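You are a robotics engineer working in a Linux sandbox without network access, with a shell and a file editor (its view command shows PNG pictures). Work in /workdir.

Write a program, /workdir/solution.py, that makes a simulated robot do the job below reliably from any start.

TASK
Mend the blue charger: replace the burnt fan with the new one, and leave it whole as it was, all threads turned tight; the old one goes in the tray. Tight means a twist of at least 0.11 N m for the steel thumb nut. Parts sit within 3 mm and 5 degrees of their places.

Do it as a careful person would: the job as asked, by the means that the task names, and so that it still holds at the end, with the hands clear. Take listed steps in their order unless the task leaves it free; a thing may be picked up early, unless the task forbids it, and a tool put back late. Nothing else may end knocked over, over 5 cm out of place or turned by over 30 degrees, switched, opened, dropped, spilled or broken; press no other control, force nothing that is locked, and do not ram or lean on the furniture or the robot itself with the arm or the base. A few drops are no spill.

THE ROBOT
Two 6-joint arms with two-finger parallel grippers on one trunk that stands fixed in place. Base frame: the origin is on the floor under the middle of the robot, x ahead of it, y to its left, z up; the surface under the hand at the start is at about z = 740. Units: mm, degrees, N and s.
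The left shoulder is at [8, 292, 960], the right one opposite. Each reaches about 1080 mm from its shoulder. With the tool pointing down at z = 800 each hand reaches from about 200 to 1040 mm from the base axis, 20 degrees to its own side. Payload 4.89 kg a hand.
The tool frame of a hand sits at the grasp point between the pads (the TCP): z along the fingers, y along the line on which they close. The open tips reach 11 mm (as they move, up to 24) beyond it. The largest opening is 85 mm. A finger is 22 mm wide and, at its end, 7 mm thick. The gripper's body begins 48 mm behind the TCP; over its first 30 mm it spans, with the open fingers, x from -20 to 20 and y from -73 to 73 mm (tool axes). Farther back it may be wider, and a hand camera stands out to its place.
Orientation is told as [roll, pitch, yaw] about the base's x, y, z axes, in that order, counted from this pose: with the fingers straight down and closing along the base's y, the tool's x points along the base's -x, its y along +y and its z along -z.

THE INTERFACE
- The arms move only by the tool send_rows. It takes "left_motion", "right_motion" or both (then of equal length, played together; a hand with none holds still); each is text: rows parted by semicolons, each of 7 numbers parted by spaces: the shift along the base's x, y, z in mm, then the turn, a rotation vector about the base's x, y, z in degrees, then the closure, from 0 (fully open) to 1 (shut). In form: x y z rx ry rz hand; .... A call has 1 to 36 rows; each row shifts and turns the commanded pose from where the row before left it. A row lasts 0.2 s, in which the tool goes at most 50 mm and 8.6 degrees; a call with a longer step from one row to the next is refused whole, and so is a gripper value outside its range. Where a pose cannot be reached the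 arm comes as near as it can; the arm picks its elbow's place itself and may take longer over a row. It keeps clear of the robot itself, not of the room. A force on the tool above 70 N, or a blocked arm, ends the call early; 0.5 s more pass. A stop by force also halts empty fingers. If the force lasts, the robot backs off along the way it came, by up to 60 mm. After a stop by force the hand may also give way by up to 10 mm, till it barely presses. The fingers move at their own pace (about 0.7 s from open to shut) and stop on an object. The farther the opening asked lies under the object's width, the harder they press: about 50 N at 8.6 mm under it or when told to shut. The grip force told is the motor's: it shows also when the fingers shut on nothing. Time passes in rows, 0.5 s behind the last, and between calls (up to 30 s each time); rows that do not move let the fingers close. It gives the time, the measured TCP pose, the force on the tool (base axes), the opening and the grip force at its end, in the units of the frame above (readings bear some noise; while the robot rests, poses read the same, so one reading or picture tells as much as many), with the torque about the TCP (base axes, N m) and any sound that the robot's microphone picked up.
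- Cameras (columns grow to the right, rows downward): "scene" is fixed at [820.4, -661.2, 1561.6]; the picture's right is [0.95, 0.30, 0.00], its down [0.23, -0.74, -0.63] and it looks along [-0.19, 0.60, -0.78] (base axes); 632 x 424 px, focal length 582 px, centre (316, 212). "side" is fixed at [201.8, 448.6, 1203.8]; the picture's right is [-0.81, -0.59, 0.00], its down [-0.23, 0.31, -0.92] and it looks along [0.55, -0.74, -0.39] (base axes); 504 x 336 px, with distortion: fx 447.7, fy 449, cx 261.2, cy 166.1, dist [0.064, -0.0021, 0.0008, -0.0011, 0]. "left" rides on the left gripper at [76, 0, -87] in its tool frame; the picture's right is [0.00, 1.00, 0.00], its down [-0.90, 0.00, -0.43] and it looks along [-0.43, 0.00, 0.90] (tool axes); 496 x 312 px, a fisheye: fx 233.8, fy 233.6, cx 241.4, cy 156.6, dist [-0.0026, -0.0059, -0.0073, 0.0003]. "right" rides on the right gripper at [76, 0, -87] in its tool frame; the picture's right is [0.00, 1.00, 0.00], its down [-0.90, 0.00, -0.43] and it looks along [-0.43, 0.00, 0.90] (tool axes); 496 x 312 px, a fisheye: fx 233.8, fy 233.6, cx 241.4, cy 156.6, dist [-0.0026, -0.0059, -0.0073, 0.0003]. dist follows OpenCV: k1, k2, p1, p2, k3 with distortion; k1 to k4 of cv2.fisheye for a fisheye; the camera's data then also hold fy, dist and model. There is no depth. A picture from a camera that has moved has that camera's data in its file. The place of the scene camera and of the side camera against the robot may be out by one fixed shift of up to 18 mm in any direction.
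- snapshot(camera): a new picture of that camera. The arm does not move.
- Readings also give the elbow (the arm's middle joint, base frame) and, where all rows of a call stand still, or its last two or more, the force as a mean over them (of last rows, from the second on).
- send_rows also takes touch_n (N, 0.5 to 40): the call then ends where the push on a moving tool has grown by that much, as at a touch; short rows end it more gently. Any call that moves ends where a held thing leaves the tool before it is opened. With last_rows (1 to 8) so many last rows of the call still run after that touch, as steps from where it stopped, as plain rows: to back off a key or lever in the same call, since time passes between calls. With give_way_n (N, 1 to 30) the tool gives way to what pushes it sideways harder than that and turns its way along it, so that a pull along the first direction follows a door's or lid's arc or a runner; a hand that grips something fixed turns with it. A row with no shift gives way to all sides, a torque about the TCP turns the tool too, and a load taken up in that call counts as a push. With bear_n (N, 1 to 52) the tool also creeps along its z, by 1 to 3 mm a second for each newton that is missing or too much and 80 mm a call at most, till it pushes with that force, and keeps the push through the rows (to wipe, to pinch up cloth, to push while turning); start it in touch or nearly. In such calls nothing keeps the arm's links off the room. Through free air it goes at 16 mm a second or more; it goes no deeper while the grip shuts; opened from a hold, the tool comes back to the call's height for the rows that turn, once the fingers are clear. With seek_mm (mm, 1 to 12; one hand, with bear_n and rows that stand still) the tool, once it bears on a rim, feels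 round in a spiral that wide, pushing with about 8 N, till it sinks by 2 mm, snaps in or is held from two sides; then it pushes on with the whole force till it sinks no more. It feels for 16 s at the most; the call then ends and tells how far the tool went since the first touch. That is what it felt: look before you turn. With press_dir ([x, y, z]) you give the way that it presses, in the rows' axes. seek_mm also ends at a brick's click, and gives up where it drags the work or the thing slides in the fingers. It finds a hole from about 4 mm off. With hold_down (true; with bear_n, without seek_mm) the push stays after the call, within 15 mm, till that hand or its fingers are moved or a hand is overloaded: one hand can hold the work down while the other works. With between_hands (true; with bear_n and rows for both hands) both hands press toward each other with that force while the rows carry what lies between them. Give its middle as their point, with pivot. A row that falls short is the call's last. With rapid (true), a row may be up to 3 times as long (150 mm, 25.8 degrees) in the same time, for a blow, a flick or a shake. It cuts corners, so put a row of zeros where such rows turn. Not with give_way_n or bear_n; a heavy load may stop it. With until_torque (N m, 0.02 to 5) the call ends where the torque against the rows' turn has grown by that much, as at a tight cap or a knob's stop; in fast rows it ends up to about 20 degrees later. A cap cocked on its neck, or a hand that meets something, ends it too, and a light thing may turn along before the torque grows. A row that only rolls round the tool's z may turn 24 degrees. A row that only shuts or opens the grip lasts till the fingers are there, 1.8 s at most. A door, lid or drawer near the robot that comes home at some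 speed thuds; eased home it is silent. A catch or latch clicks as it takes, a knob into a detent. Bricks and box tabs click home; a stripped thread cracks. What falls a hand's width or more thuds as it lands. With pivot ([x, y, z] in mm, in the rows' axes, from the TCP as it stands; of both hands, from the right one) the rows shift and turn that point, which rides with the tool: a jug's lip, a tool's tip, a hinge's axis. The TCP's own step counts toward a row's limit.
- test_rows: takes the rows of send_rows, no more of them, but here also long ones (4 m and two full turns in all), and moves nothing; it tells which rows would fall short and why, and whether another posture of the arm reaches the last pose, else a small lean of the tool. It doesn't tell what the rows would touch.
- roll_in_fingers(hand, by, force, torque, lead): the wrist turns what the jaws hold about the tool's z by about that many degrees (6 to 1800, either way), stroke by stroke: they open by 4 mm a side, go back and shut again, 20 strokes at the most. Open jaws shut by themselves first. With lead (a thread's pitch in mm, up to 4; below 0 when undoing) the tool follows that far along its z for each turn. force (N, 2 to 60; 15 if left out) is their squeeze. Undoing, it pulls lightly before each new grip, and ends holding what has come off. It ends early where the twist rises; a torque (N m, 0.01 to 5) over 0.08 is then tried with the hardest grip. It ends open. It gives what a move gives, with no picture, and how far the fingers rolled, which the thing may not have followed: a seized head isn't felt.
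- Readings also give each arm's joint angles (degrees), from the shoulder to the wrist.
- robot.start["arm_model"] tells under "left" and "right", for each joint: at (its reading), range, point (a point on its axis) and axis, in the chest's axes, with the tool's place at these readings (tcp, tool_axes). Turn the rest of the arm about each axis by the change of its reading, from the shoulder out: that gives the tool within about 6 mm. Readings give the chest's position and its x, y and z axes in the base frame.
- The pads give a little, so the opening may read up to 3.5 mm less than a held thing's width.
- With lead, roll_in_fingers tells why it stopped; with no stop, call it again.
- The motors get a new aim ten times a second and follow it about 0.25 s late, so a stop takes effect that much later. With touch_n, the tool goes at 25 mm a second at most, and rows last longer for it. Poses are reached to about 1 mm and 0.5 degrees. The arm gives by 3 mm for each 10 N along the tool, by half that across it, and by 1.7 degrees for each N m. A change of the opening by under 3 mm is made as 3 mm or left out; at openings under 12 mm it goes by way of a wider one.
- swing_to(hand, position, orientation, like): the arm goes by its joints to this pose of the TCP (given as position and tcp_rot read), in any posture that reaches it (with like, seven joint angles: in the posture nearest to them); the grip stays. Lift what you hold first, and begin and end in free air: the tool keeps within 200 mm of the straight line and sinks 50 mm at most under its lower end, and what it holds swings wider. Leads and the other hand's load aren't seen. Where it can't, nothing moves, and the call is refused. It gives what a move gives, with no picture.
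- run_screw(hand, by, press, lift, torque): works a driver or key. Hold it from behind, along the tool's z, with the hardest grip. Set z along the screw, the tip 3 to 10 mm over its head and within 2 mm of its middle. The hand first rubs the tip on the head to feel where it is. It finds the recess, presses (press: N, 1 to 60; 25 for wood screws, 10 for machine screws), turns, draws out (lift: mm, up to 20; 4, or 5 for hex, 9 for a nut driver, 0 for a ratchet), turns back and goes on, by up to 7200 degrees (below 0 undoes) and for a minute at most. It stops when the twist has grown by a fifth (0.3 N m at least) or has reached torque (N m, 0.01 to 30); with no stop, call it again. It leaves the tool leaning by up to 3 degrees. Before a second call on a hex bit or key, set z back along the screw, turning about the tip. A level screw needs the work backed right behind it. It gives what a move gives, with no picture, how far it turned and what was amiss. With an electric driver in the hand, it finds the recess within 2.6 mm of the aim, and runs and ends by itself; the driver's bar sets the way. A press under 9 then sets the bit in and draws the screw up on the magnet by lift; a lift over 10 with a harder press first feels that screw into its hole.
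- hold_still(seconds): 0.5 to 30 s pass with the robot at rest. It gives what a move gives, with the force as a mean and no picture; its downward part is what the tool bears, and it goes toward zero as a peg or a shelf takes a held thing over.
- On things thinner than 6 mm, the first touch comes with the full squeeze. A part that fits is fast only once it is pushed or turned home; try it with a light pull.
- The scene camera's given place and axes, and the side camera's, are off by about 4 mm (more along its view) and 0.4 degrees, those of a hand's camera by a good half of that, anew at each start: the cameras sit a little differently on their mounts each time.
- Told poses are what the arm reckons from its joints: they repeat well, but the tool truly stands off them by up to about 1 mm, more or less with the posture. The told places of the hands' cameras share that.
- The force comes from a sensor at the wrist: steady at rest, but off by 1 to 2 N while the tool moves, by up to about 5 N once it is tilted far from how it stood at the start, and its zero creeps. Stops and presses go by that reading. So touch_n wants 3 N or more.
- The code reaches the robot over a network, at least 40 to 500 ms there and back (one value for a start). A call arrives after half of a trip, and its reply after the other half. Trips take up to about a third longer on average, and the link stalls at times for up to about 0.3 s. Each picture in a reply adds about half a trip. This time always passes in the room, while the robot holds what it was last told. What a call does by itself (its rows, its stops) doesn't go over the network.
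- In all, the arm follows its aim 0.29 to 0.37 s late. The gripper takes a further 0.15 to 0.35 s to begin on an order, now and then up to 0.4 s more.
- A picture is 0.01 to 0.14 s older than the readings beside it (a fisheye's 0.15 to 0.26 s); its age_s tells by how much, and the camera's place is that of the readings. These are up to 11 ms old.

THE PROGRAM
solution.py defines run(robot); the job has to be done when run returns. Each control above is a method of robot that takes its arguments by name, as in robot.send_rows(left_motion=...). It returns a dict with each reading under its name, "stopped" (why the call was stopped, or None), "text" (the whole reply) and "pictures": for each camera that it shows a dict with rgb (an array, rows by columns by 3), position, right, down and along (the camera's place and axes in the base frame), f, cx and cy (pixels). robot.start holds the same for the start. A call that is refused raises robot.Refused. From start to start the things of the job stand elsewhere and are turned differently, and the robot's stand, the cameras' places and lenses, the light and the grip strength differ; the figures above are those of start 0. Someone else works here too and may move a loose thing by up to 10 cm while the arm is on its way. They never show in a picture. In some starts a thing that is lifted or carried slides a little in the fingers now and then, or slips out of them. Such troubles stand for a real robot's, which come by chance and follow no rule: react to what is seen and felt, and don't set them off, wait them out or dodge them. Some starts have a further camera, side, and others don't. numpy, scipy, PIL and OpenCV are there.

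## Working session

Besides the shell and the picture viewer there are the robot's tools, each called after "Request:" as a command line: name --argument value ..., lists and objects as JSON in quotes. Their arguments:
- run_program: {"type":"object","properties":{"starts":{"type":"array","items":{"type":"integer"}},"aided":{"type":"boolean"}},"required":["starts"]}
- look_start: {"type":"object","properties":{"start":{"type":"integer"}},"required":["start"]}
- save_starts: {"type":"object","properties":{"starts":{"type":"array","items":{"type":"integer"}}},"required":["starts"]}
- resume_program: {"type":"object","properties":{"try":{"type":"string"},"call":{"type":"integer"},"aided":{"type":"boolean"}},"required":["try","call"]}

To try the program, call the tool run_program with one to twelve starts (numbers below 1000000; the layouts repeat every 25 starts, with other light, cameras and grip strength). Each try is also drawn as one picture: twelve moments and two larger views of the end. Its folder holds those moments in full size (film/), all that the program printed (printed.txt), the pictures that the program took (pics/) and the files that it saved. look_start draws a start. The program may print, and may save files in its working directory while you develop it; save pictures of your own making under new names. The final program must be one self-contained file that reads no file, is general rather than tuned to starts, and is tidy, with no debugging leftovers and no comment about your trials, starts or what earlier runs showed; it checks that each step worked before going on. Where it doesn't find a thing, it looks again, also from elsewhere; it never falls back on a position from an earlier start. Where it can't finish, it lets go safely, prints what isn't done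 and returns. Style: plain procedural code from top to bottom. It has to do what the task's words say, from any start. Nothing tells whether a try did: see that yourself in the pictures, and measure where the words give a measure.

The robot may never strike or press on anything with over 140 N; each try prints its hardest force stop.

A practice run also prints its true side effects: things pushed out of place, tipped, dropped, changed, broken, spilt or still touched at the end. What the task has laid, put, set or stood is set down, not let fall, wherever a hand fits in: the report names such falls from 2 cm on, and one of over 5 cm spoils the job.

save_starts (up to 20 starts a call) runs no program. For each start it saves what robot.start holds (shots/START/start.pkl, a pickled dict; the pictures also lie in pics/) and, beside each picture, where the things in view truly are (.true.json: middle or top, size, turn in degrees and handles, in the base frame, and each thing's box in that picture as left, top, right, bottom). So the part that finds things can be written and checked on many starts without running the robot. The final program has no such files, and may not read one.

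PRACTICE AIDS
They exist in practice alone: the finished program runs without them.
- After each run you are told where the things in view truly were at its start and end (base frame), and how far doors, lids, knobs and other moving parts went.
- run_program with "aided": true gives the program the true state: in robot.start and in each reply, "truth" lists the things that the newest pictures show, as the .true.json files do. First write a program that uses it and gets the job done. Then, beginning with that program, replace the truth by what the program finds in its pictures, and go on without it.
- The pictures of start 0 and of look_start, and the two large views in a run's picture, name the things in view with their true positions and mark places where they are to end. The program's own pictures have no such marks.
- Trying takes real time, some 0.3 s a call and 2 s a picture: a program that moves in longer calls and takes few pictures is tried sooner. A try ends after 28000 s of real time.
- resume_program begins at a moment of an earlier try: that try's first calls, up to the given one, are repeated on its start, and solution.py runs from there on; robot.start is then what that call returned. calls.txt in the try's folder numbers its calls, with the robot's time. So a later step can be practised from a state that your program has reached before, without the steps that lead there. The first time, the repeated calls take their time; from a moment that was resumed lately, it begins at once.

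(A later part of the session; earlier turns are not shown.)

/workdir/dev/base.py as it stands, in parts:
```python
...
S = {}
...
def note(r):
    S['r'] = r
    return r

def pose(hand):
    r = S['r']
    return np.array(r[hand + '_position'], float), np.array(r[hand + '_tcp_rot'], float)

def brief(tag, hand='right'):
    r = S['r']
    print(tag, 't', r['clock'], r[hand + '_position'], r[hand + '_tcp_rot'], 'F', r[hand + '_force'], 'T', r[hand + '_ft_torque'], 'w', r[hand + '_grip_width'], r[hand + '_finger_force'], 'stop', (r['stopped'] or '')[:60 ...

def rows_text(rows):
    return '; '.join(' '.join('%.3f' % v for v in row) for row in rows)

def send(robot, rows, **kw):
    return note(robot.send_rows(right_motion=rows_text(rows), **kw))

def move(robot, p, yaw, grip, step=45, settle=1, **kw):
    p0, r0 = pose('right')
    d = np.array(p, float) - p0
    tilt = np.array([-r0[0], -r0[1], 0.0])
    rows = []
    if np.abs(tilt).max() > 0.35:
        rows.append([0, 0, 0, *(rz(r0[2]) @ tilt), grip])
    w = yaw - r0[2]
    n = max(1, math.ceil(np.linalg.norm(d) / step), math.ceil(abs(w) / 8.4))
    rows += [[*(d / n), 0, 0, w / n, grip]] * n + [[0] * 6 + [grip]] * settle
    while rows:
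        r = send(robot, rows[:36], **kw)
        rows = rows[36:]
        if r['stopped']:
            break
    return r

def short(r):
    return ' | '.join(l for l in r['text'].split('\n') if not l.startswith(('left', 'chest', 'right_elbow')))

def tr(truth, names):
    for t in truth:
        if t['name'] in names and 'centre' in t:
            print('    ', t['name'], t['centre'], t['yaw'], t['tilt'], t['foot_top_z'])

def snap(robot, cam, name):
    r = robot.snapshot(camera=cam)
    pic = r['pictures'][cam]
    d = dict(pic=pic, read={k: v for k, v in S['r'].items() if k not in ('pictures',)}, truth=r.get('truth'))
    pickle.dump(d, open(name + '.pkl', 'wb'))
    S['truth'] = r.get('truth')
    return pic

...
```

Request:
resume_program --try "005_start0" --call 58 --aided true

```text
start 0: the program ran to its end; ended at 409 s after 87 calls; force stops 0; side effects: fr old is still touched; picture: runs/006_start0/film.png
truly, at the start (base frame, mm): blue charger middle [622.0, -146.0, 795.0], turned -86.0 degrees; new fan middle [823.0, -61.0, 754.0], turned -100.0 degrees; white dust filter middle [622.0, -146.0, 828.0], turned -86.0 degrees; grey finger guard middle [622.0, -146.0, 837.0], turned -86.0 degrees; steel thumb nut middle [595.0, -122.0, 848.0], turned -86.0 degrees; steel thumb nut middle [648.0, -169.0, 848.0], turned -86.0 degrees; burnt fan middle [622.0, -150.0, 810.0], turned -86.0 degrees; tray top [709.0, 40.0, 746.0], turned -90.0 degrees; silver finned converter middle [694.0, 161.0, 752.0], turned 3.0 degrees; tray middle [709.0, 40.0, 754.0], turned -90.0 degrees; brown return box right front ear middle [607.0, 250.0, 741.0], turned to -0.0 degrees (shut 90.0, open 0.0); brown return box right side middle [676.0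, 250.0, 741.0], turned to 0.0 degrees (shut 90.0, open 0.0); brown return box right back ear middle [743.0, 250.0, 741.0], turned to 0.0 degrees (shut 90.0, open 0.0); brown return box inner wall middle [563.0, 350.0, 741.0], turned to 0.0 degrees (shut 90.0, open 0.0); brown return box wall top middle [585.0, 350.0, 741.0], turned to -0.0 degrees (shut 90.0, open 0.0); brown return box front wall middle [607.0, 350.0, 741.0], turned to -0.0 degrees (shut 90.0, open 0.0)
truly, at the end (base frame, mm): blue charger middle [621.0, -146.0, 795.0], turned -86.0 degrees; new fan middle [823.0, -61.0, 754.0], turned -100.0 degrees; white dust filter middle [750.0, -200.0, 747.0], turned -86.0 degrees; grey finger guard middle [751.0, -300.0, 746.0], turned -86.0 degrees; steel thumb nut middle [602.0, -320.0, 749.0], turned -75.0 degrees; steel thumb nut middle [650.0, -321.0, 749.0], turned 91.0 degrees; burnt fan middle [622.0, -151.0, 822.0], turned -86.0 degrees; tray top [709.0, 40.0, 746.0], turned -90.0 degrees; tray middle [709.0, 40.0, 754.0], turned -90.0 degrees; silver finned converter middle [694.0, 161.0, 752.0], turned 3.0 degrees; brown return box right front ear middle [607.0, 250.0, 741.0], turned to -0.0 degrees (shut 90.0, open 0.0); brown return box right side middle [676.0, 250.0, 741.0], turned to 0.0 degrees (shut 90.0, open 0.0); brown return box right back ear middle [743.0, 250.0, 741.0], turned to 0.0 degrees (shut 90.0, open 0.0); fan leaflet middle [1015.0, -146.0, 874.0], turned -93.0 degrees; brown return box inner wall middle [563.0, 350.0, 741.0], turned to 0.0 degrees (shut 90.0, open 0.0); brown return box wall top middle [585.0, 350.0, 741.0], turned to -0.0 degrees (shut 90.0, open 0.0)
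truly, parts that move: brown return box right front ear turns from 90 (shut) to 0 (open) degrees: -0 at the start, -0 to -0 on the way, -0 at the end; brown return box right side turns from 90 (shut) to 0 (open) degrees: 0 at the start, 0 to 0 on the way, 0 at the end; brown return box right back ear turns from 90 (shut) to 0 (open) degrees: 0 at the start, 0 to 0 on the way, 0 at the end; brown return box inner wall turns from 90 (shut) to 0 (open) degrees: 0 at the start, 0 to 0 on the way, 0 at the end; brown return box wall top turns from 90 (shut) to 0 (open) degrees: -0 at the start, -0 to -0 on the way, -0 at the end; brown return box front wall turns from 90 (shut) to 0 (open) degrees: -0 at the start, -0 to -0 on the way, -0 at the end
arger [621.0, -146.0, 795.0] -86.0 0 [742.0, 849.0]
     burnt fan [622.0, -150.0, 812.0] -86.0 0 [799.0, 824.0]
pull t 403.9 [621.1, -145.8, 829.4] [0.3, 0.0, 94.0] F [0.3, 0.5, -1.3] T [-0.07, 0.05, -0.01] w 60.0 49.3 stop  
     blue charger [621.0, -146.0, 795.0] -86.0 0 [742.0, 849.0]
     burnt fan [622.0, -150.0, 814.0] -86.0 0 [801.0, 826.0]
pull t 405.1 [621.2, -145.7, 831.4] [0.3, 0.0, 94.0] F [-0.1, -0.1, -0.7] T [0.01, 0.01, -0.02] w 60.0 49.3 stop  
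     blue charger [621.0, -146.0, 795.0] -86.0 0 [742.0, 849.0]
     burnt fan [622.0, -151.0, 815.0] -86.0 0 [803.0, 828.0]
pull t 406.3 [621.2, -145.8, 833.4] [0.3, 0.0, 94.0] F [0.1, 0.1, -0.6] T [0.0, 0.03, -0.03] w 60.0 49.4 stop  
     blue charger [621.0, -146.0, 795.0] -86.0 0 [742.0, 849.0]
     burnt fan [622.0, -151.0, 817.0] -86.0 0 [805.0, 830.0]
pull t 407.5 [621.1, -145.6, 835.1] [0.3, 0.0, 94.0] F [-0.3, 0.1, -1.1] T [0.0, -0.04, -0.03] w 60.0 49.4 stop  
     blue charger [621.0, -146.0, 795.0] -86.0 0 [742.0, 849.0]
     burnt fan [622.0, -151.0, 819.0] -86.0 0 [807.0, 832.0]
pull t 408.6 [621.1, -145.7, 837.7] [0.3, 0.0, 94.0] F [0.2, 0.0, -1.5] T [0.02, 0.02, -0.02] w 60.0 49.6 stop  
     blue charger [621.0, -146.0, 795.0] -86.0 0 [742.0, 849.0]
     burnt fan [622.0, -151.0, 822.0] -86.0 0 [810.0, 835.0]
clock: 408.6
left_position: [555.7, 73.7, 1023.6]
left_tcp_rot: [0.0, 0.0, 0.1]
left_force: [-0.4, -0.1, -0.3]
left_ft_torque: [0.02, -0.04, 0.0]
left_grip_width: 85.1
left_finger_force: 0.1
left_joint angles: [22.2, 15.3, 0.0, 90.2, 105.5, 90.0, 22.2]
left_elbow: [160.9, 371.0, 1370.0]
right_position: [621.1, -145.7, 837.7]
right_tcp_rot: [0.3, 0.0, 94.0]
right_force: [0.2, 0.0, -1.5]
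right_ft_torque: [0.02, 0.02, -0.02]
right_grip_width: 60.0
right_finger_force: 49.6
right_joint angles: [13.7, 29.4, 0.0, 100.1, 129.3, 90.0, -80.3]
right_elbow: [261.2, -364.0, 1329.9]
right joints allow a turn about the tool's z of: [250.0, -90.0]
chest position: [-0.0, 0.0, 960.0]
chest axes: [[1.0, 0.0, 0.0], [0.0, 1.0, 0.0], [0.0, 0.0, 1.0]]
     blue charger [621.0, -146.0, 795.0] -86.0 0 [742.0, 849.0]
     new fan [823.0, -61.0, 754.0] -100.0 0 [742.0, 767.0]
     white dust filter [750.0, -200.0, 747.0] -86.0 0 [742.0, 752.0]
     grey finger guard [751.0, -300.0, 746.0] -86.0 0 [742.0, 751.0]
     steel thumb nut [602.0, -320.0, 749.0] -75.0 0 [742.0, 756.0]
     steel thumb nut [650.0, -321.0, 749.0] 91.0 0 [742.0, 756.0]
     burnt fan [622.0, -151.0, 822.0] -86.0 0 [810.0, 835.0]
```

```bash
cd /workdir; cut -c1-220 runs/006_start0/printed.txt | grep -v '^left\|^chest'
```

```text
turn t 289.9 [647.5, -168.6, 867.7] [0.2, -1.7, 148.9] F [-0.9, 2.4, 0.5] T [0.28, 0.04, -0.04] w 16.0 50.1 stop  
pull t 291.1 [647.5, -168.6, 867.7] [0.2, -1.7, 149.1] F [0.1, 0.5, -0.4] T [0.07, 0.02, 0.0] w 16.0 49.8 stop stopped in row 3 (right hand): the force on the tool changed 
     steel thumb nut [602.0, -320.0, 749.0] -75.0 0 [742.0, 756.0]
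     steel thumb nut [648.0, -169.0, 852.0] -89.0 0 [845.0, 859.0]
turn t 302.1 [647.7, -168.9, 868.5] [0.3, 0.0, 148.8] F [-1.4, 3.7, 1.7] T [-0.04, 0.02, -0.01] w 16.0 49.8 stop  
pull t 303.2 [647.7, -168.8, 868.5] [0.3, 0.0, 149.1] F [0.0, 0.6, -0.8] T [0.0, 0.01, 0.02] w 16.0 50.0 stop stopped in row 2 (right hand): the force on the tool changed 
     steel thumb nut [602.0, -320.0, 749.0] -75.0 0 [742.0, 756.0]
     steel thumb nut [648.0, -169.0, 853.0] -149.0 0 [846.0, 860.0]
turn t 313.9 [647.6, -168.9, 868.8] [0.2, -0.1, 148.2] F [-0.1, 0.2, -1.3] T [-0.01, -0.03, 0.0] w 16.0 49.5 stop  
pull t 315.9 [647.9, -168.9, 880.4] [0.2, -0.1, 148.0] F [0.1, 0.1, -1.3] T [0.0, 0.02, -0.01] w 16.0 50.3 stop  
     steel thumb nut [602.0, -320.0, 749.0] -75.0 0 [742.0, 756.0]
     steel thumb nut [648.0, -169.0, 864.0] 149.0 0 [857.0, 871.0]
over t 319.4 [650.1, -320.1, 900.2] [0.3, 0.0, 90.4] F [0.2, -0.1, -1.1] T [0.02, 0.05, -0.02] w 16.0 49.3 stop  
touch t 324.5 [649.6, -320.3, 765.8] [0.3, 0.0, 90.0] F [-0.2, 0.1, 0.6] T [0.01, -0.02, 0.02] w 16.0 50.1 stop stopped in row 13 (right hand): the force on the tool change 
     blue charger [621.0, -146.0, 795.0] -86.0 0 [742.0, 849.0]
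     new fan [823.0, -61.0, 754.0] -100.0 0 [742.0, 767.0]
     white dust filter [621.0, -146.0, 828.0] -86.0 0 [823.0, 833.0]
     grey finger guard [622.0, -146.0, 837.0] -86.0 0 [833.0, 842.0]
     steel thumb nut [602.0, -320.0, 749.0] -75.0 0 [742.0, 756.0]
     steel thumb nut [650.0, -321.0, 749.0] 91.0 0 [742.0, 756.0]
     burnt fan [622.0, -150.0, 810.0] -86.0 0 [798.0, 823.0]
tip 18 t 333.3 [750.4, -319.8, 765.6] [0.3, 0.0, 90.0] F [0.1, 0.0, 0.4] T [0.03, 0.01, 0.0] w 18.2 0.1 stop stopped in row 9 (right hand): the force on the tool changed 
tip 25 t 337.6 [749.3, -320.2, 765.3] [0.3, 0.0, 90.0] F [0.4, 0.3, -0.3] T [-0.05, 0.06, -0.02] w 25.1 0.0 stop stopped in row 9 (right hand): the force on the tool changed 
tip 60 t 343.1 [750.5, -319.8, 760.4] [0.3, 0.0, 90.0] F [0.1, 0.3, 0.2] T [-0.03, 0.03, -0.01] w 60.4 0.0 stop stopped in row 15 (right hand): the force on the tool change 
tip 70 t 348.8 [750.2, -320.1, 757.8] [0.2, 0.0, 90.0] F [0.2, 0.0, 0.1] T [0.02, 0.06, 0.01] w 70.3 0.1 stop stopped in row 16 (right hand): the force on the tool change 
at t 353.9 [621.7, -146.0, 854.2] [0.2, 0.0, 94.0] F [0.3, -0.1, -0.7] T [0.03, 0.06, 0.02] w 73.3 0.0 stop  
shut t 356.2 [621.4, -146.0, 854.3] [0.2, 0.0, 94.0] F [-0.2, -0.2, -0.7] T [0.04, 0.02, 0.01] w 60.0 24.0 stop  
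lift t 358.9 [621.5, -146.1, 875.2] [0.2, 0.0, 94.0] F [0.2, -0.1, -1.0] T [0.02, 0.04, -0.02] w 60.0 24.9 stop  
     blue charger [621.0, -146.0, 795.0] -86.0 0 [742.0, 849.0]
     new fan [823.0, -61.0, 754.0] -100.0 0 [742.0, 767.0]
     white dust filter [621.0, -146.0, 828.0] -86.0 0 [823.0, 833.0]
     grey finger guard [622.0, -146.0, 878.0] -86.0 0 [873.0, 882.0]
     steel thumb nut [602.0, -320.0, 749.0] -75.0 0 [742.0, 756.0]
     steel thumb nut [650.0, -321.0, 749.0] 91.0 0 [742.0, 756.0]
     burnt fan [622.0, -150.0, 810.0] -86.0 0 [798.0, 823.0]
touch t 368.5 [750.1, -299.8, 763.2] [0.2, 0.0, 94.0] F [0.1, -0.4, -0.4] T [0.06, 0.0, -0.01] w 60.0 24.7 stop stopped in row 9 (right hand): the force on the tool changed 
     blue charger [621.0, -146.0, 795.0] -86.0 0 [742.0, 849.0]
     new fan [823.0, -61.0, 754.0] -100.0 0 [742.0, 767.0]
     white dust filter [621.0, -146.0, 828.0] -86.0 0 [823.0, 833.0]
     grey finger guard [751.0, -300.0, 746.0] -86.0 0 [742.0, 751.0]
     steel thumb nut [602.0, -320.0, 749.0] -75.0 0 [742.0, 756.0]
     steel thumb nut [650.0, -321.0, 749.0] 91.0 0 [742.0, 756.0]
     burnt fan [622.0, -150.0, 810.0] -86.0 0 [798.0, 823.0]
at t 376.7 [621.3, -145.9, 844.3] [0.2, 0.0, 94.0] F [0.4, -0.3, 0.0] T [0.05, 0.06, 0.01] w 71.8 0.0 stop  
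shut t 378.3 [621.3, -146.0, 844.5] [0.2, 0.0, 94.0] F [-0.1, 0.0, 0.6] T [-0.02, 0.03, 0.02] w 60.0 25.2 stop  
lift t 381.8 [621.1, -146.0, 874.8] [0.2, 0.0, 94.0] F [0.3, -0.2, -0.5] T [0.03, 0.05, -0.02] w 60.0 25.0 stop  
     blue charger [621.0, -146.0, 795.0] -86.0 0 [742.0, 849.0]
     new fan [823.0, -61.0, 754.0] -100.0 0 [742.0, 767.0]
     white dust filter [622.0, -146.0, 878.0] -86.0 0 [873.0, 883.0]
     grey finger guard [751.0, -300.0, 746.0] -86.0 0 [742.0, 751.0]
     steel thumb nut [602.0, -320.0, 749.0] -75.0 0 [742.0, 756.0]
     steel thumb nut [650.0, -321.0, 749.0] 91.0 0 [742.0, 756.0]
     burnt fan [622.0, -150.0, 810.0] -86.0 0 [798.0, 823.0]
touch t 391.1 [749.8, -199.9, 763.5] [0.2, 0.0, 94.0] F [-0.3, -0.3, 1.1] T [0.1, 0.01, 0.02] w 60.0 24.4 stop stopped in row 10 (right hand): the force on the tool change 
     blue charger [621.0, -146.0, 795.0] -86.0 0 [742.0, 849.0]
     new fan [823.0, -61.0, 754.0] -100.0 0 [742.0, 767.0]
     white dust filter [750.0, -200.0, 747.0] -86.0 0 [742.0, 752.0]
     grey finger guard [751.0, -300.0, 746.0] -86.0 0 [742.0, 751.0]
     steel thumb nut [602.0, -320.0, 749.0] -75.0 0 [742.0, 756.0]
     steel thumb nut [650.0, -321.0, 749.0] 91.0 0 [742.0, 756.0]
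     burnt fan [622.0, -150.0, 810.0] -86.0 0 [798.0, 823.0]
at t 399.2 [621.3, -145.6, 825.7] [0.3, 0.0, 94.0] F [-0.1, -0.4, -0.2] T [0.05, -0.02, 0.02] w 71.8 0.0 stop  
shut t 401.6 [621.2, -145.6, 826.0] [0.3, 0.0, 94.0] F [-0.5, -0.2, -0.3] T [0.03, -0.08, 0.01] w 60.0 49.2 stop  
pull t 402.8 [621.1, -145.6, 827.3] [0.3, 0.0, 94.0] F [-0.3, 0.1, -0.8] T [-0.02, -0.04, -0.01] w 60.0 48.6 stop  
     blue charger [621.0, -146.0, 795.0] -86.0 0 [742.0, 849.0]
     burnt fan [622.0, -150.0, 812.0] -86.0 0 [799.0, 824.0]
pull t 403.9 [621.1, -145.8, 829.4] [0.3, 0.0, 94.0] F [0.3, 0.5, -1.3] T [-0.07, 0.05, -0.01] w 60.0 49.3 stop  
     blue charger [621.0, -146.0, 795.0] -86.0 0 [742.0, 849.0]
     burnt fan [622.0, -150.0, 814.0] -86.0 0 [801.0, 826.0]
pull t 405.1 [621.2, -145.7, 831.4] [0.3, 0.0, 94.0] F [-0.1, -0.1, -0.7] T [0.01, 0.01, -0.02] w 60.0 49.3 stop  
     blue charger [621.0, -146.0, 795.0] -86.0 0 [742.0, 849.0]
     burnt fan [622.0, -151.0, 815.0] -86.0 0 [803.0, 828.0]
pull t 406.3 [621.2, -145.8, 833.4] [0.3, 0.0, 94.0] F [0.1, 0.1, -0.6] T [0.0, 0.03, -0.03] w 60.0 49.4 stop  
     blue charger [621.0, -146.0, 795.0] -86.0 0 [742.0, 849.0]
     burnt fan [622.0, -151.0, 817.0] -86.0 0 [805.0, 830.0]
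pull t 407.5 [621.1, -145.6, 835.1] [0.3, 0.0, 94.0] F [-0.3, 0.1, -1.1] T [0.0, -0.04, -0.03] w 60.0 49.4 stop  
     blue charger [621.0, -146.0, 795.0] -86.0 0 [742.0, 849.0]
     burnt fan [622.0, -151.0, 819.0] -86.0 0 [807.0, 832.0]
pull t 408.6 [621.1, -145.7, 837.7] [0.3, 0.0, 94.0] F [0.2, 0.0, -1.5] T [0.02, 0.02, -0.02] w 60.0 49.6 stop  
     blue charger [621.0, -146.0, 795.0] -86.0 0 [742.0, 849.0]
     burnt fan [622.0, -151.0, 822.0] -86.0 0 [810.0, 835.0]
clock: 408.6
right_position: [621.1, -145.7, 837.7]
right_tcp_rot: [0.3, 0.0, 94.0]
right_force: [0.2, 0.0, -1.5]
right_ft_torque: [0.02, 0.02, -0.02]
right_grip_width: 60.0
right_finger_force: 49.6
right_joint angles: [13.7, 29.4, 0.0, 100.1, 129.3, 90.0, -80.3]
right_elbow: [261.2, -364.0, 1329.9]
right joints allow a turn about the tool's z of: [250.0, -90.0]
     blue charger [621.0, -146.0, 795.0] -86.0 0 [742.0, 849.0]
     new fan [823.0, -61.0, 754.0] -100.0 0 [742.0, 767.0]
     white dust filter [750.0, -200.0, 747.0] -86.0 0 [742.0, 752.0]
     grey finger guard [751.0, -300.0, 746.0] -86.0 0 [742.0, 751.0]
     steel thumb nut [602.0, -320.0, 749.0] -75.0 0 [742.0, 756.0]
     steel thumb nut [650.0, -321.0, 749.0] 91.0 0 [742.0, 756.0]
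     burnt fan [622.0, -151.0, 822.0] -86.0 0 [810.0, 835.0]
```

```bash
cd /workdir; R=runs/006_start0; cat > dev/crop.py <<'EOF'
import sys,pickle,cv2,numpy as np
out,sc,cols=sys.argv[1],float(sys.argv[2]),int(sys.argv[3])
x0,y0,x1,y1=map(int,sys.argv[4].split(','))
ims=[]
for f in sys.argv[5:]:
    im=pickle.load(open(f,'rb'))['pic']['rgb'][...,::-1].copy() if f.endswith('.pkl') else cv2.imread(f)
    im=cv2.resize(im[y0:y1,x0:x1],None,fx=sc,fy=sc,interpolation=cv2.INTER_CUBIC)
    im=(255*(im/255.)**0.75).astype(np.uint8)
    cv2.putText(im,f.split('/')[-1],(5,20),0,0.6,(0,255,255),2)
    ims.append(im)
while len(ims)%cols: ims.append(ims[0]*0)
cv2.imwrite(out,np.vstack([np.hstack(ims[k:k+cols]) for k in range(0,len(ims),cols)]))
EOF
python3 dev/crop.py v/a.png 2.2 4 140,80,350,290 $R/{guard_on0,guard_shut,guard_held0,guard_held1,guard_held2,guard_mat1,after_guard,filter_held0,filter_held2,filter_mat1,after_filter,old_pulled}.pkl
```

```text
(no output)
```

View /workdir/v/a.png

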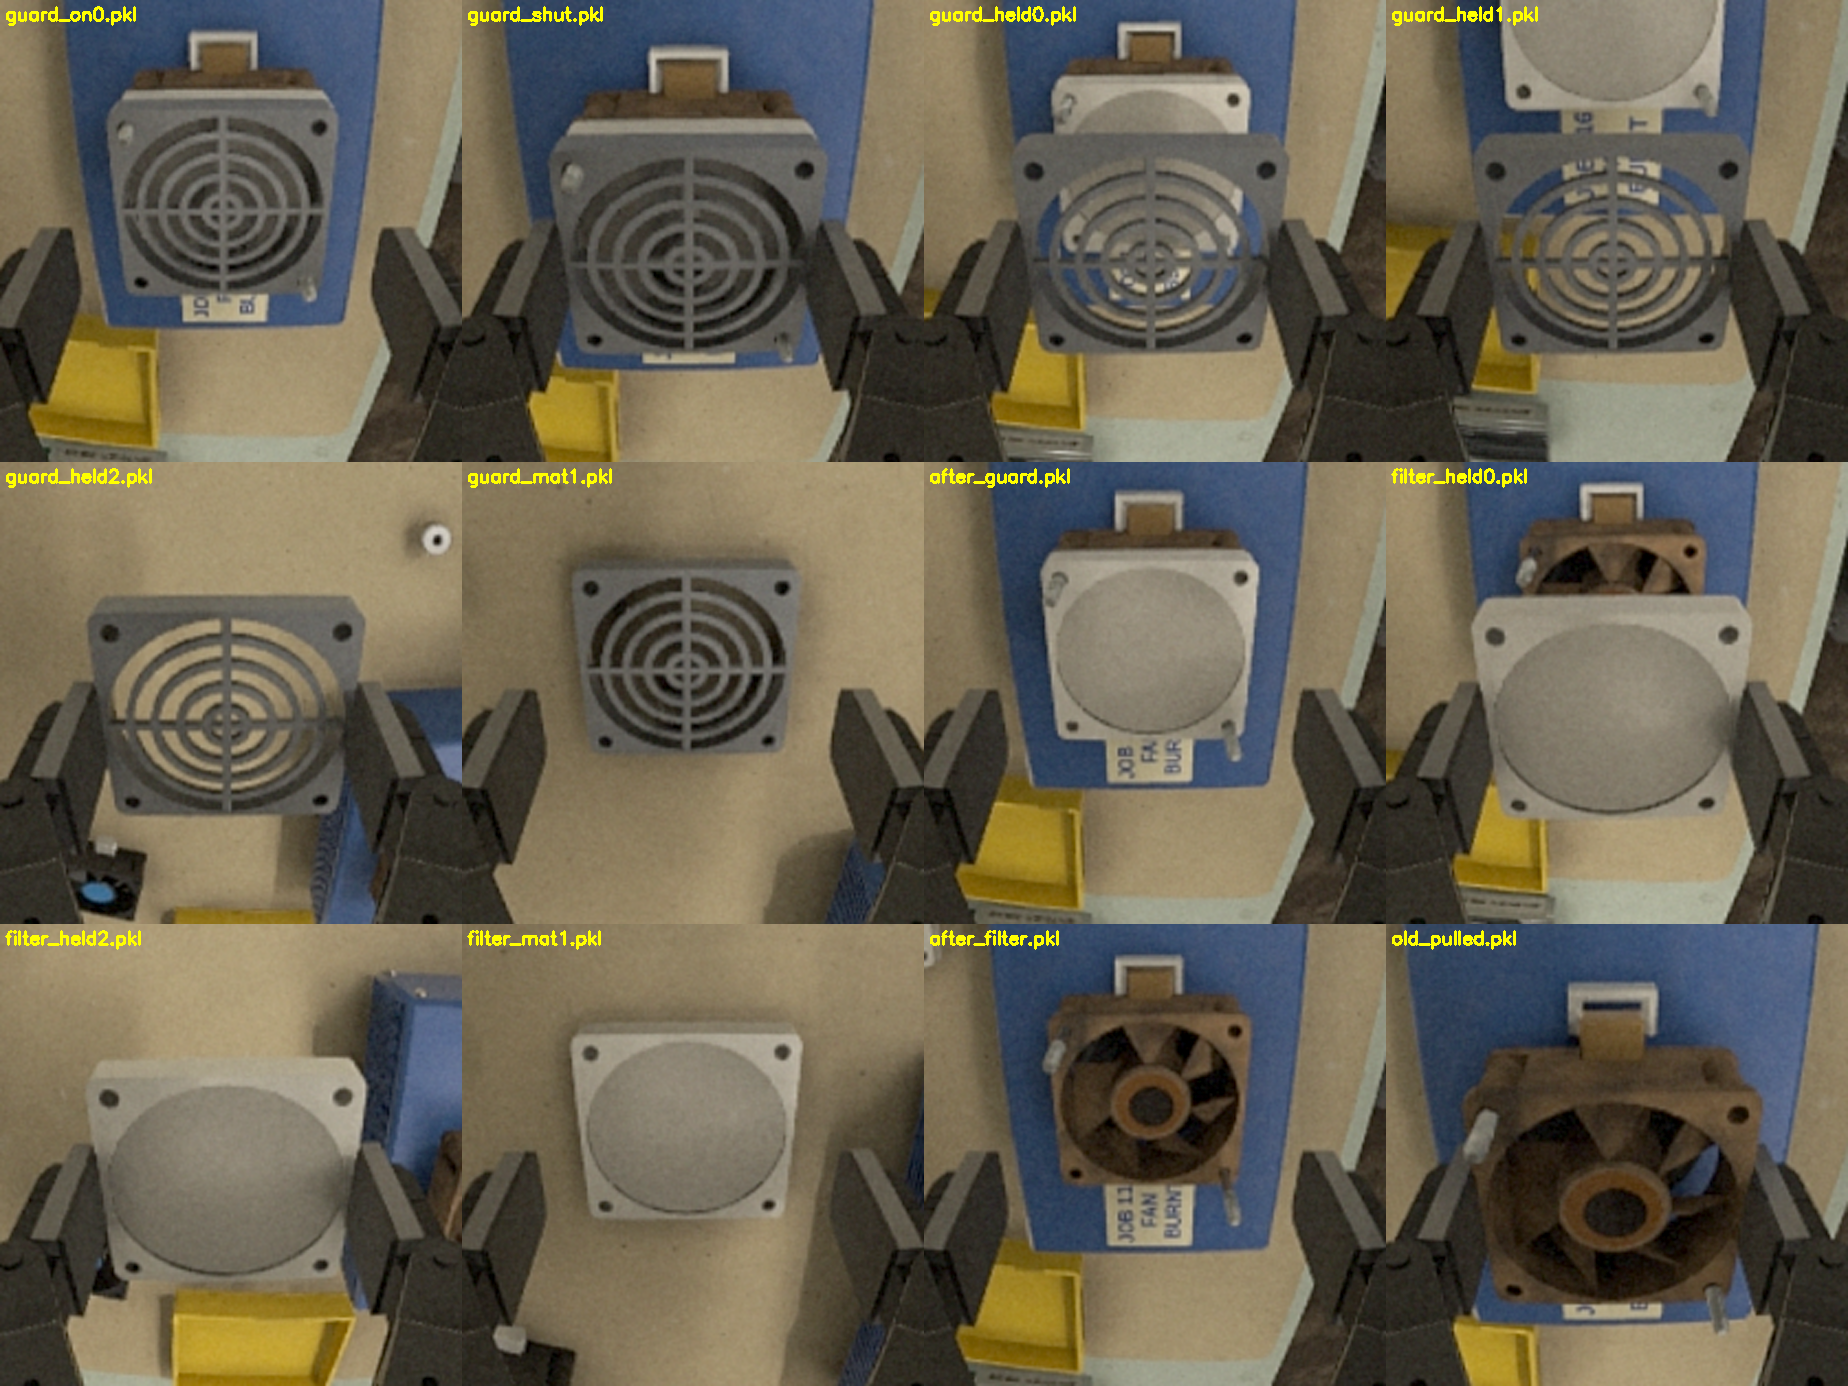

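```bash
cd /workdir; for R in runs/005_start0 runs/006_start0; do ls -l --time-style=full-iso $R | grep -E 'pkl|solution|printed' | awk '{print $7,$9}' | sort | cut -c1-8,19- | tr '\n' ';'; echo; done; tail -3 runs/006_start0/calls.txt; grep -n snapshot runs/006_start0/calls.txt | awk '{print $2}' | tr '\n' ' '
```

```text
10:00:03 solution.py;10:05:15 nut_mat0.pkl;10:05:24 m0.pkl;10:05:37 m1.pkl;10:07:39 printed.txt;
10:10:01 solution.py;10:15:13 nut_held.pkl;10:15:21 nut_mat1.pkl;10:15:40 guard_on0.pkl;10:15:42 guard_at.pkl;10:15:47 guard_shut.pkl;10:15:52 guard_held0.pkl;10:15:55 guard_held1.pkl;10:15:59 guard_held2.pkl;10:16:06 guard_mat0.pkl;10:16:08 guard_mat1.pkl;10:16:11 after_guard.pkl;10:16:14 filter_at.pkl;10:16:17 filter_shut.pkl;10:16:24 filter_held0.pkl;10:16:27 filter_held1.pkl;10:16:29 filter_held2.pkl;10:16:35 filter_mat0.pkl;10:16:37 filter_mat1.pkl;10:16:41 after_filter.pkl;10:16:43 old_at.pkl;10:16:52 old_pulled.pkl;10:16:52 printed.txt;
143 407.5 s send_rows
144 408.6 s send_rows
145 408.8 s snapshot
4.3 5.7 71.3 71.6 138.6 138.9 212.9 213.2 226.6 231.6 233.3 245.0 256.5 268.2 319.6 327.4 352.7 354.1 356.4 360.2 361.8 364.3 370.2 371.6 375.4 376.9 378.5 383.1 384.7 386.8 392.7 394.1 397.7 399.3 408.8 
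```

```bash
cd /workdir; sed -i "s/np.abs(tilt).max() > 0.35/np.abs(tilt).max() > 0.25/" dev/base.py; cat > dev/e5.py <<'EOF'

ALL = ['steel thumb nut', 'blue charger', 'grey finger guard', 'white dust filter', 'burnt fan', 'new fan']

def g(w):
    return 1 - w / 85.0

def run(robot):
    note(robot.start)
    c = np.array([621.2, -145.7]); Y = 94
    move(robot, [*c, 882], Y, 1, step=4, touch_n=8); brief('off')
    snap(robot, 'right', 'old_held0')
    for dx, dy, da in ((0, 0, 0), (0.8, 0, 0), (1.6, 0, 0), (0, -1.6, 0), (0, 0, 2), (2.6, 0, 0)):
        q = c + [dx, dy]
        move(robot, [*q, 900], Y + da, 1)
        move(robot, [*q, 882], Y + da, 1); brief('over %s %s %s' % (dx, dy, da))
        r = move(robot, [*q, 868], Y + da, 1, step=1.5, touch_n=6); brief('   down')
        tr(r['truth'], ['burnt fan'])
        p, a = pose('right')
        move(robot, [*p[:2], 882], a[2], 1, step=5)
    move(robot, [*c, 900], Y, 1)
    move(robot, [709, 40, 900], 90, 1)
    snap(robot, 'right', 'over_tray')
    move(robot, [709, 40, 780], 90, 1)
    move(robot, [709, 40, 765], 90, 1, step=1.5, touch_n=4); brief('tray')
    send(robot, [[0] * 6 + [g(70)]])
    move(robot, [709, 40, 820], 90, g(70))
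    snap(robot, 'right', 'in_tray'); tr(S['truth'], ALL)
    move(robot, [709, 40, 900], 90, 0)
    for k, (dx, dy, z, y) in enumerate(((0, 0, 880, 94), (0, 50, 880, 94), (0, 30, 930, 94), (30, 0, 880, 4), (0, -50, 880, -86), (-30, 0, 880, 184), (0, 0, 875, 94))):
        if y == 184:
            move(robot, [c[0], c[1], 880], 45, 0)
            y = 175
        move(robot, [c[0] + dx, c[1] + dy, z], y, 0)
        snap(robot, 'right', 'bare%d' % k)
    n = np.array([823.8, -56.6])
    move(robot, [*c, 900], 80, g(72))
    move(robot, [*n, 900], 80, g(72))
    move(robot, [*n, 810], 80, g(72)); snap(robot, 'right', 'new_mat0')
    move(robot, [*n, 769], 80, g(72)); snap(robot, 'right', 'new_at')
    send(robot, [[0] * 6 + [1]]); brief('shut')
    snap(robot, 'right', 'new_shut')
    move(robot, [*n, 890], 80, 1)
    snap(robot, 'right', 'new_held0')
    move(robot, [c[0] - 4, c[1] + 55, 890], Y, 1)
    snap(robot, 'right', 'new_held1')
    move(robot, [*c, 885], Y, 1)
    snap(robot, 'right', 'new_held2'); tr(S['truth'], ALL); brief('end')
EOF
cat dev/base.py dev/e5.py > solution.py
```

```text
(no output)
```

Request:
resume_program --try "006_start0" --call 144 --aided true

```text
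start 0: the program ran to its end; ended at 517 s after 66 calls; force stops 0; side effects: fr fan is still touched; fr old was dropped, not set down; picture: runs/007_start0/film.png
truly, at the start (base frame, mm): blue charger middle [622.0, -146.0, 795.0], turned -86.0 degrees; new fan middle [823.0, -61.0, 754.0], turned -100.0 degrees; white dust filter middle [622.0, -146.0, 828.0], turned -86.0 degrees; grey finger guard middle [622.0, -146.0, 837.0], turned -86.0 degrees; steel thumb nut middle [595.0, -122.0, 848.0], turned -86.0 degrees; steel thumb nut middle [648.0, -169.0, 848.0], turned -86.0 degrees; burnt fan middle [622.0, -150.0, 810.0], turned -86.0 degrees; tray top [709.0, 40.0, 746.0], turned -90.0 degrees; silver finned converter middle [694.0, 161.0, 752.0], turned 3.0 degrees; tray middle [709.0, 40.0, 754.0], turned -90.0 degrees; brown return box right front ear middle [607.0, 250.0, 741.0], turned to -0.0 degrees (shut 90.0, open 0.0); brown return box right side middle [676.0, 250.0, 741.0], turned to 0.0 degrees (shut 90.0, open 0.0); brown return box right back ear middle [743.0, 250.0, 741.0], turned to 0.0 degrees (shut 90.0, open 0.0); brown return box inner wall middle [563.0, 350.0, 741.0], turned to 0.0 degrees (shut 90.0, open 0.0); brown return box wall top middle [585.0, 350.0, 741.0], turned to -0.0 degrees (shut 90.0, open 0.0); brown return box front wall middle [607.0, 350.0, 741.0], turned to -0.0 degrees (shut 90.0, open 0.0)
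truly, at the end (base frame, mm): blue charger middle [621.0, -146.0, 795.0], turned -86.0 degrees; new fan middle [622.0, -150.0, 871.0], turned -86.0 degrees; white dust filter middle [750.0, -200.0, 747.0], turned -86.0 degrees; grey finger guard middle [751.0, -300.0, 746.0], turned -86.0 degrees; steel thumb nut middle [602.0, -320.0, 749.0], turned -75.0 degrees; steel thumb nut middle [650.0, -321.0, 749.0], turned 91.0 degrees; burnt fan middle [709.0, 36.0, 758.0], turned -93.0 degrees; tray top [709.0, 40.0, 746.0], turned -90.0 degrees; tray middle [709.0, 40.0, 754.0], turned -90.0 degrees; silver finned converter middle [694.0, 161.0, 752.0], turned 3.0 degrees; brown return box right front ear middle [607.0, 250.0, 741.0], turned to -0.0 degrees (shut 90.0, open 0.0); brown return box right side middle [676.0, 250.0, 741.0], turned to 0.0 degrees (shut 90.0, open 0.0); brown return box right back ear middle [743.0, 250.0, 741.0], turned to 0.0 degrees (shut 90.0, open 0.0); fan leaflet middle [1015.0, -146.0, 874.0], turned -93.0 degrees; brown return box inner wall middle [563.0, 350.0, 741.0], turned to 0.0 degrees (shut 90.0, open 0.0); brown return box wall top middle [585.0, 350.0, 741.0], turned to -0.0 degrees (shut 90.0, open 0.0)
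truly, parts that move: brown return box right front ear turns from 90 (shut) to 0 (open) degrees: -0 at the start, -0 to -0 on the way, -0 at the end; brown return box right side turns from 90 (shut) to 0 (open) degrees: 0 at the start, 0 to 0 on the way, 0 at the end; brown return box right back ear turns from 90 (shut) to 0 (open) degrees: 0 at the start, 0 to 0 on the way, 0 at the end; brown return box inner wall turns from 90 (shut) to 0 (open) degrees: 0 at the start, 0 to 0 on the way, 0 at the end; brown return box wall top turns from 90 (shut) to 0 (open) degrees: -0 at the start, -0 to -0 on the way, -0 at the end; brown return box front wall turns from 90 (shut) to 0 (open) degrees: -0 at the start, -0 to -0 on the way, -0 at the end; brown return box right lid wing turns from 90 (shut) to 0 (open) degrees: 0 at the start, 0 to 0 on the way, 0 at the end; brown return box back wall turns from 90 (shut) to 0 (open) degrees: 0 at the start, 0 to 0 on the way, 0 at the end
0.1, 94.0] F [0.4, 0.2, 0.6] T [0.0, 0.04, 0.0] w 60.0 50.0 stop stopped in row 7 (right hand): the force on the tool changed 
     burnt fan [624.0, -151.0, 862.0] -86.0 0 [849.0, 875.0]
over 0 -1.6 0 t 433.3 [621.1, -146.8, 882.1] [-0.2, -0.1, 94.0] F [0.0, -0.2, -0.4] T [0.03, -0.01, 0.0] w 60.0 49.4 stop  
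   down t 435.6 [621.3, -147.2, 876.2] [-0.3, -0.4, 94.0] F [0.2, 0.8, -0.5] T [0.08, 0.01, 0.03] w 60.0 49.5 stop stopped in row 8 (right hand): the force on the tool changed 
     burnt fan [622.0, -152.0, 860.0] -86.0 1 [847.0, 874.0]
over 0 0 2 t 439.5 [621.0, -145.7, 882.0] [0.1, 0.2, 95.9] F [-0.2, -0.1, -1.0] T [0.01, -0.02, 0.0] w 60.0 49.4 stop  
   down t 441.7 [620.9, -145.3, 875.8] [0.1, 0.2, 95.8] F [-0.4, 0.7, 0.2] T [-0.04, 0.02, -0.09] w 60.0 49.5 stop stopped in row 8 (right hand): the force on the tool changed 
     burnt fan [622.0, -150.0, 860.0] -84.0 0 [847.0, 873.0]
over 2.6 0 0 t 445.4 [624.0, -145.6, 882.1] [0.1, 0.2, 94.2] F [0.4, 0.1, -1.2] T [0.01, 0.06, 0.0] w 60.0 49.1 stop  
   down t 447.5 [624.0, -145.4, 877.4] [0.2, 0.1, 93.7] F [0.4, 0.3, 0.5] T [0.0, 0.05, 0.01] w 60.0 49.8 stop stopped in row 7 (right hand): the force on the tool changed 
     burnt fan [625.0, -150.0, 862.0] -86.0 0 [849.0, 874.0]
tray t 473.6 [708.6, 40.5, 896.1] [0.1, -0.3, 89.8] F [0.5, -0.4, -0.4] T [0.05, 0.07, 0.0] w 60.0 49.7 stop  
     blue charger [621.0, -146.0, 795.0] -86.0 0 [742.0, 849.0]
     new fan [823.0, -61.0, 754.0] -100.0 0 [742.0, 767.0]
     white dust filter [750.0, -200.0, 747.0] -86.0 0 [742.0, 752.0]
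     grey finger guard [751.0, -300.0, 746.0] -86.0 0 [742.0, 751.0]
     steel thumb nut [602.0, -320.0, 749.0] -75.0 0 [742.0, 756.0]
     steel thumb nut [650.0, -321.0, 749.0] 91.0 0 [742.0, 756.0]
     burnt fan [709.0, 36.0, 758.0] -93.0 0 [746.0, 771.0]
shut t 511.1 [824.2, -56.9, 769.2] [-0.2, 0.1, 80.0] F [0.0, 0.0, 0.1] T [0.01, 0.0, 0.01] w 60.0 49.1 stop  
     blue charger [621.0, -146.0, 795.0] -86.0 0 [742.0, 849.0]
     new fan [622.0, -150.0, 871.0] -86.0 0 [858.0, 883.0]
     white dust filter [750.0, -200.0, 747.0] -86.0 0 [742.0, 752.0]
     grey finger guard [751.0, -300.0, 746.0] -86.0 0 [742.0, 751.0]
     steel thumb nut [602.0, -320.0, 749.0] -75.0 0 [742.0, 756.0]
     steel thumb nut [650.0, -321.0, 749.0] 91.0 0 [742.0, 756.0]
     burnt fan [709.0, 36.0, 758.0] -93.0 0 [746.0, 771.0]
end t 516.8 [621.5, -146.0, 885.6] [-0.1, 0.2, 94.0] F [0.1, -0.2, -0.5] T [0.03, 0.04, 0.0] w 60.0 49.6 stop
```

```bash
cd /workdir; cut -c1-180 runs/007_start0/printed.txt | head -24; R=runs/007_start0; python3 dev/crop.py v/a.png 2.0 4 130,10,360,250 $R/{bare0,bare1,bare3,bare4,new_mat0,new_shut,new_held1,new_held2}.pkl
```

```text
off t 412.2 [621.0, -145.7, 881.5] [-0.2, -0.1, 94.0] F [0.3, -0.3, -1.1] T [0.03, 0.06, -0.04] w 60.0 49.2 stop  
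over 0 0 0 t 414.8 [621.1, -145.6, 882.0] [-0.2, -0.1, 94.0] F [-0.3, 0.1, -0.8] T [-0.02, -0.04, 0.01] w 60.0 49.5 stop  
   down t 417.8 [621.2, -145.5, 868.3] [-0.2, -0.1, 94.0] F [0.3, 0.1, -1.0] T [0.0, 0.05, 0.01] w 60.0 49.8 stop  
     burnt fan [622.0, -150.0, 853.0] -86.0 0 [840.0, 865.0]
over 0.8 0 0 t 421.8 [621.8, -145.3, 881.7] [-0.2, -0.1, 94.0] F [-0.5, 0.3, -0.3] T [-0.03, -0.07, 0.0] w 60.0 49.1 stop  
   down t 423.9 [621.2, -145.1, 875.8] [-0.1, -0.1, 94.0] F [-0.9, -0.4, 0.6] T [0.09, 0.03, 0.01] w 60.0 49.1 stop stopped in row 7 (right hand): the force on the tool changed 
     burnt fan [622.0, -150.0, 860.0] -86.0 0 [847.0, 873.0]
over 1.6 0 0 t 427.6 [622.5, -145.8, 881.9] [-0.2, -0.1, 94.0] F [0.3, -0.1, -0.3] T [0.01, 0.03, 0.0] w 60.0 49.3 stop  
   down t 429.8 [623.3, -145.7, 877.4] [-0.2, -0.1, 94.0] F [0.4, 0.2, 0.6] T [0.0, 0.04, 0.0] w 60.0 50.0 stop stopped in row 7 (right hand): the force on the tool changed 
     burnt fan [624.0, -151.0, 862.0] -86.0 0 [849.0, 875.0]
over 0 -1.6 0 t 433.3 [621.1, -146.8, 882.1] [-0.2, -0.1, 94.0] F [0.0, -0.2, -0.4] T [0.03, -0.01, 0.0] w 60.0 49.4 stop  
   down t 435.6 [621.3, -147.2, 876.2] [-0.3, -0.4, 94.0] F [0.2, 0.8, -0.5] T [0.08, 0.01, 0.03] w 60.0 49.5 stop stopped in row 8 (right hand): the force on the tool changed 
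     burnt fan [622.0, -152.0, 860.0] -86.0 1 [847.0, 874.0]
over 0 0 2 t 439.5 [621.0, -145.7, 882.0] [0.1, 0.2, 95.9] F [-0.2, -0.1, -1.0] T [0.01, -0.02, 0.0] w 60.0 49.4 stop  
   down t 441.7 [620.9, -145.3, 875.8] [0.1, 0.2, 95.8] F [-0.4, 0.7, 0.2] T [-0.04, 0.02, -0.09] w 60.0 49.5 stop stopped in row 8 (right hand): the force on the tool changed 
     burnt fan [622.0, -150.0, 860.0] -84.0 0 [847.0, 873.0]
over 2.6 0 0 t 445.4 [624.0, -145.6, 882.1] [0.1, 0.2, 94.2] F [0.4, 0.1, -1.2] T [0.01, 0.06, 0.0] w 60.0 49.1 stop  
   down t 447.5 [624.0, -145.4, 877.4] [0.2, 0.1, 93.7] F [0.4, 0.3, 0.5] T [0.0, 0.05, 0.01] w 60.0 49.8 stop stopped in row 7 (right hand): the force on the tool changed 
     burnt fan [625.0, -150.0, 862.0] -86.0 0 [849.0, 874.0]
tray t 473.6 [708.6, 40.5, 896.1] [0.1, -0.3, 89.8] F [0.5, -0.4, -0.4] T [0.05, 0.07, 0.0] w 60.0 49.7 stop  
     blue charger [621.0, -146.0, 795.0] -86.0 0 [742.0, 849.0]
     new fan [823.0, -61.0, 754.0] -100.0 0 [742.0, 767.0]
     white dust filter [750.0, -200.0, 747.0] -86.0 0 [742.0, 752.0]
     grey finger guard [751.0, -300.0, 746.0] -86.0 0 [742.0, 751.0]
```

View /workdir/v/a.png

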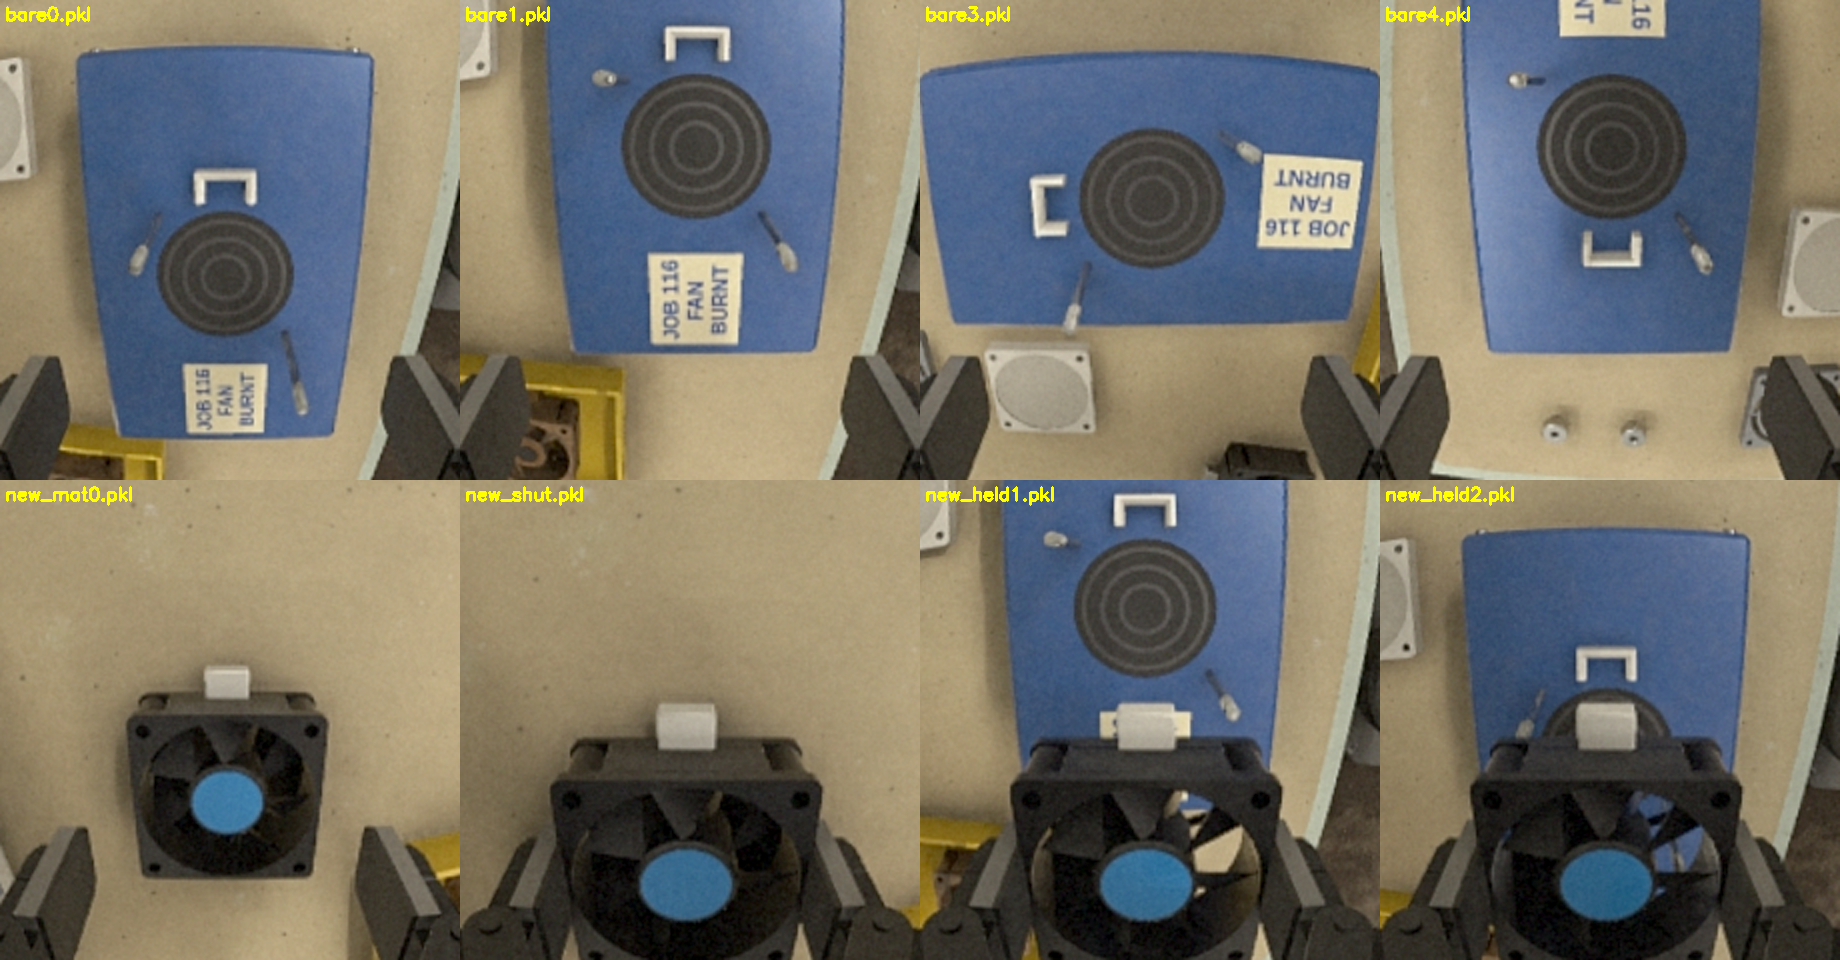

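```bash
cd /workdir; cat > dev/e6.py <<'EOF'

ALL = ['steel thumb nut', 'blue charger', 'grey finger guard', 'white dust filter', 'burnt fan', 'new fan']

def run(robot):
    note(robot.start)
    T = robot.start['truth']
    move(robot, [709, 40, 900], 90, 0)
    r = move(robot, [709, 40, 830], 90, 0)
    print(r['text'])
    move(robot, [709, -100, 950], 0, 0)
    p = np.array(r['left_position'])
    d = (np.array([450, 480, 1080]) - p) / 10
    note(robot.send_rows(left_motion=rows_text([[*d, 0, 0, 0, 0]] * 10)))
    move(robot, [709, 40, 900], 90, 0)
    r = move(robot, [709, 40, 830], 90, 0)
    print(short(r))
    move(robot, [750, -100, 900], 90, 0)
    rng = np.random.default_rng(0)
    cmd = np.zeros(3)
    log = []
    def go(tag, steps):
        nonlocal cmd
        r = send(robot, [[*s, 0, 0, 0, 0] for s in steps])
        cmd = cmd + np.sum(steps, 0)
        log.append((tag, cmd.copy(), r['right_position'], r['right_tcp_rot']))
    go('zero', [[0, 0, 0]])
    for k in range(14):
        go('long', [rng.uniform(-15, 15, 3), [0, 0, 0]])
        if k < 3:
            go('wait', [[0, 0, 0]] * 3)
    for k in range(14):
        go('short', [rng.uniform(-0.6, 0.6, 3) * [1, 1, 0], [0, 0, 0]])
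    for k in range(14):
        a = np.array([3, 3, 4.0])
        go('loop', [a + rng.uniform(-0.6, 0.6, 3) * [1, 1, 0], [0, 0, 0], -a, [0, 0, 0]])
    for k in range(14):
        a = np.array([3, 3, 4.0])
        go('slow', [a + rng.uniform(-0.6, 0.6, 3) * [1, 1, 0], -a / 2, -a / 4, -a / 8, -a / 8, [0, 0, 0]])
    for k in range(14):
        a = np.array([1, 1, 1.0])
        go('dither', [2 * a + rng.uniform(-0.6, 0.6, 3) * [1, 1, 0], -3.4 * a, 2.4 * a, -1.6 * a, 0.9 * a, -0.3 * a, [0, 0, 0]])
    pickle.dump(log, open('log.pkl', 'wb'))
EOF
cat dev/base.py dev/e6.py > solution.py
```

```text
(no output)
```

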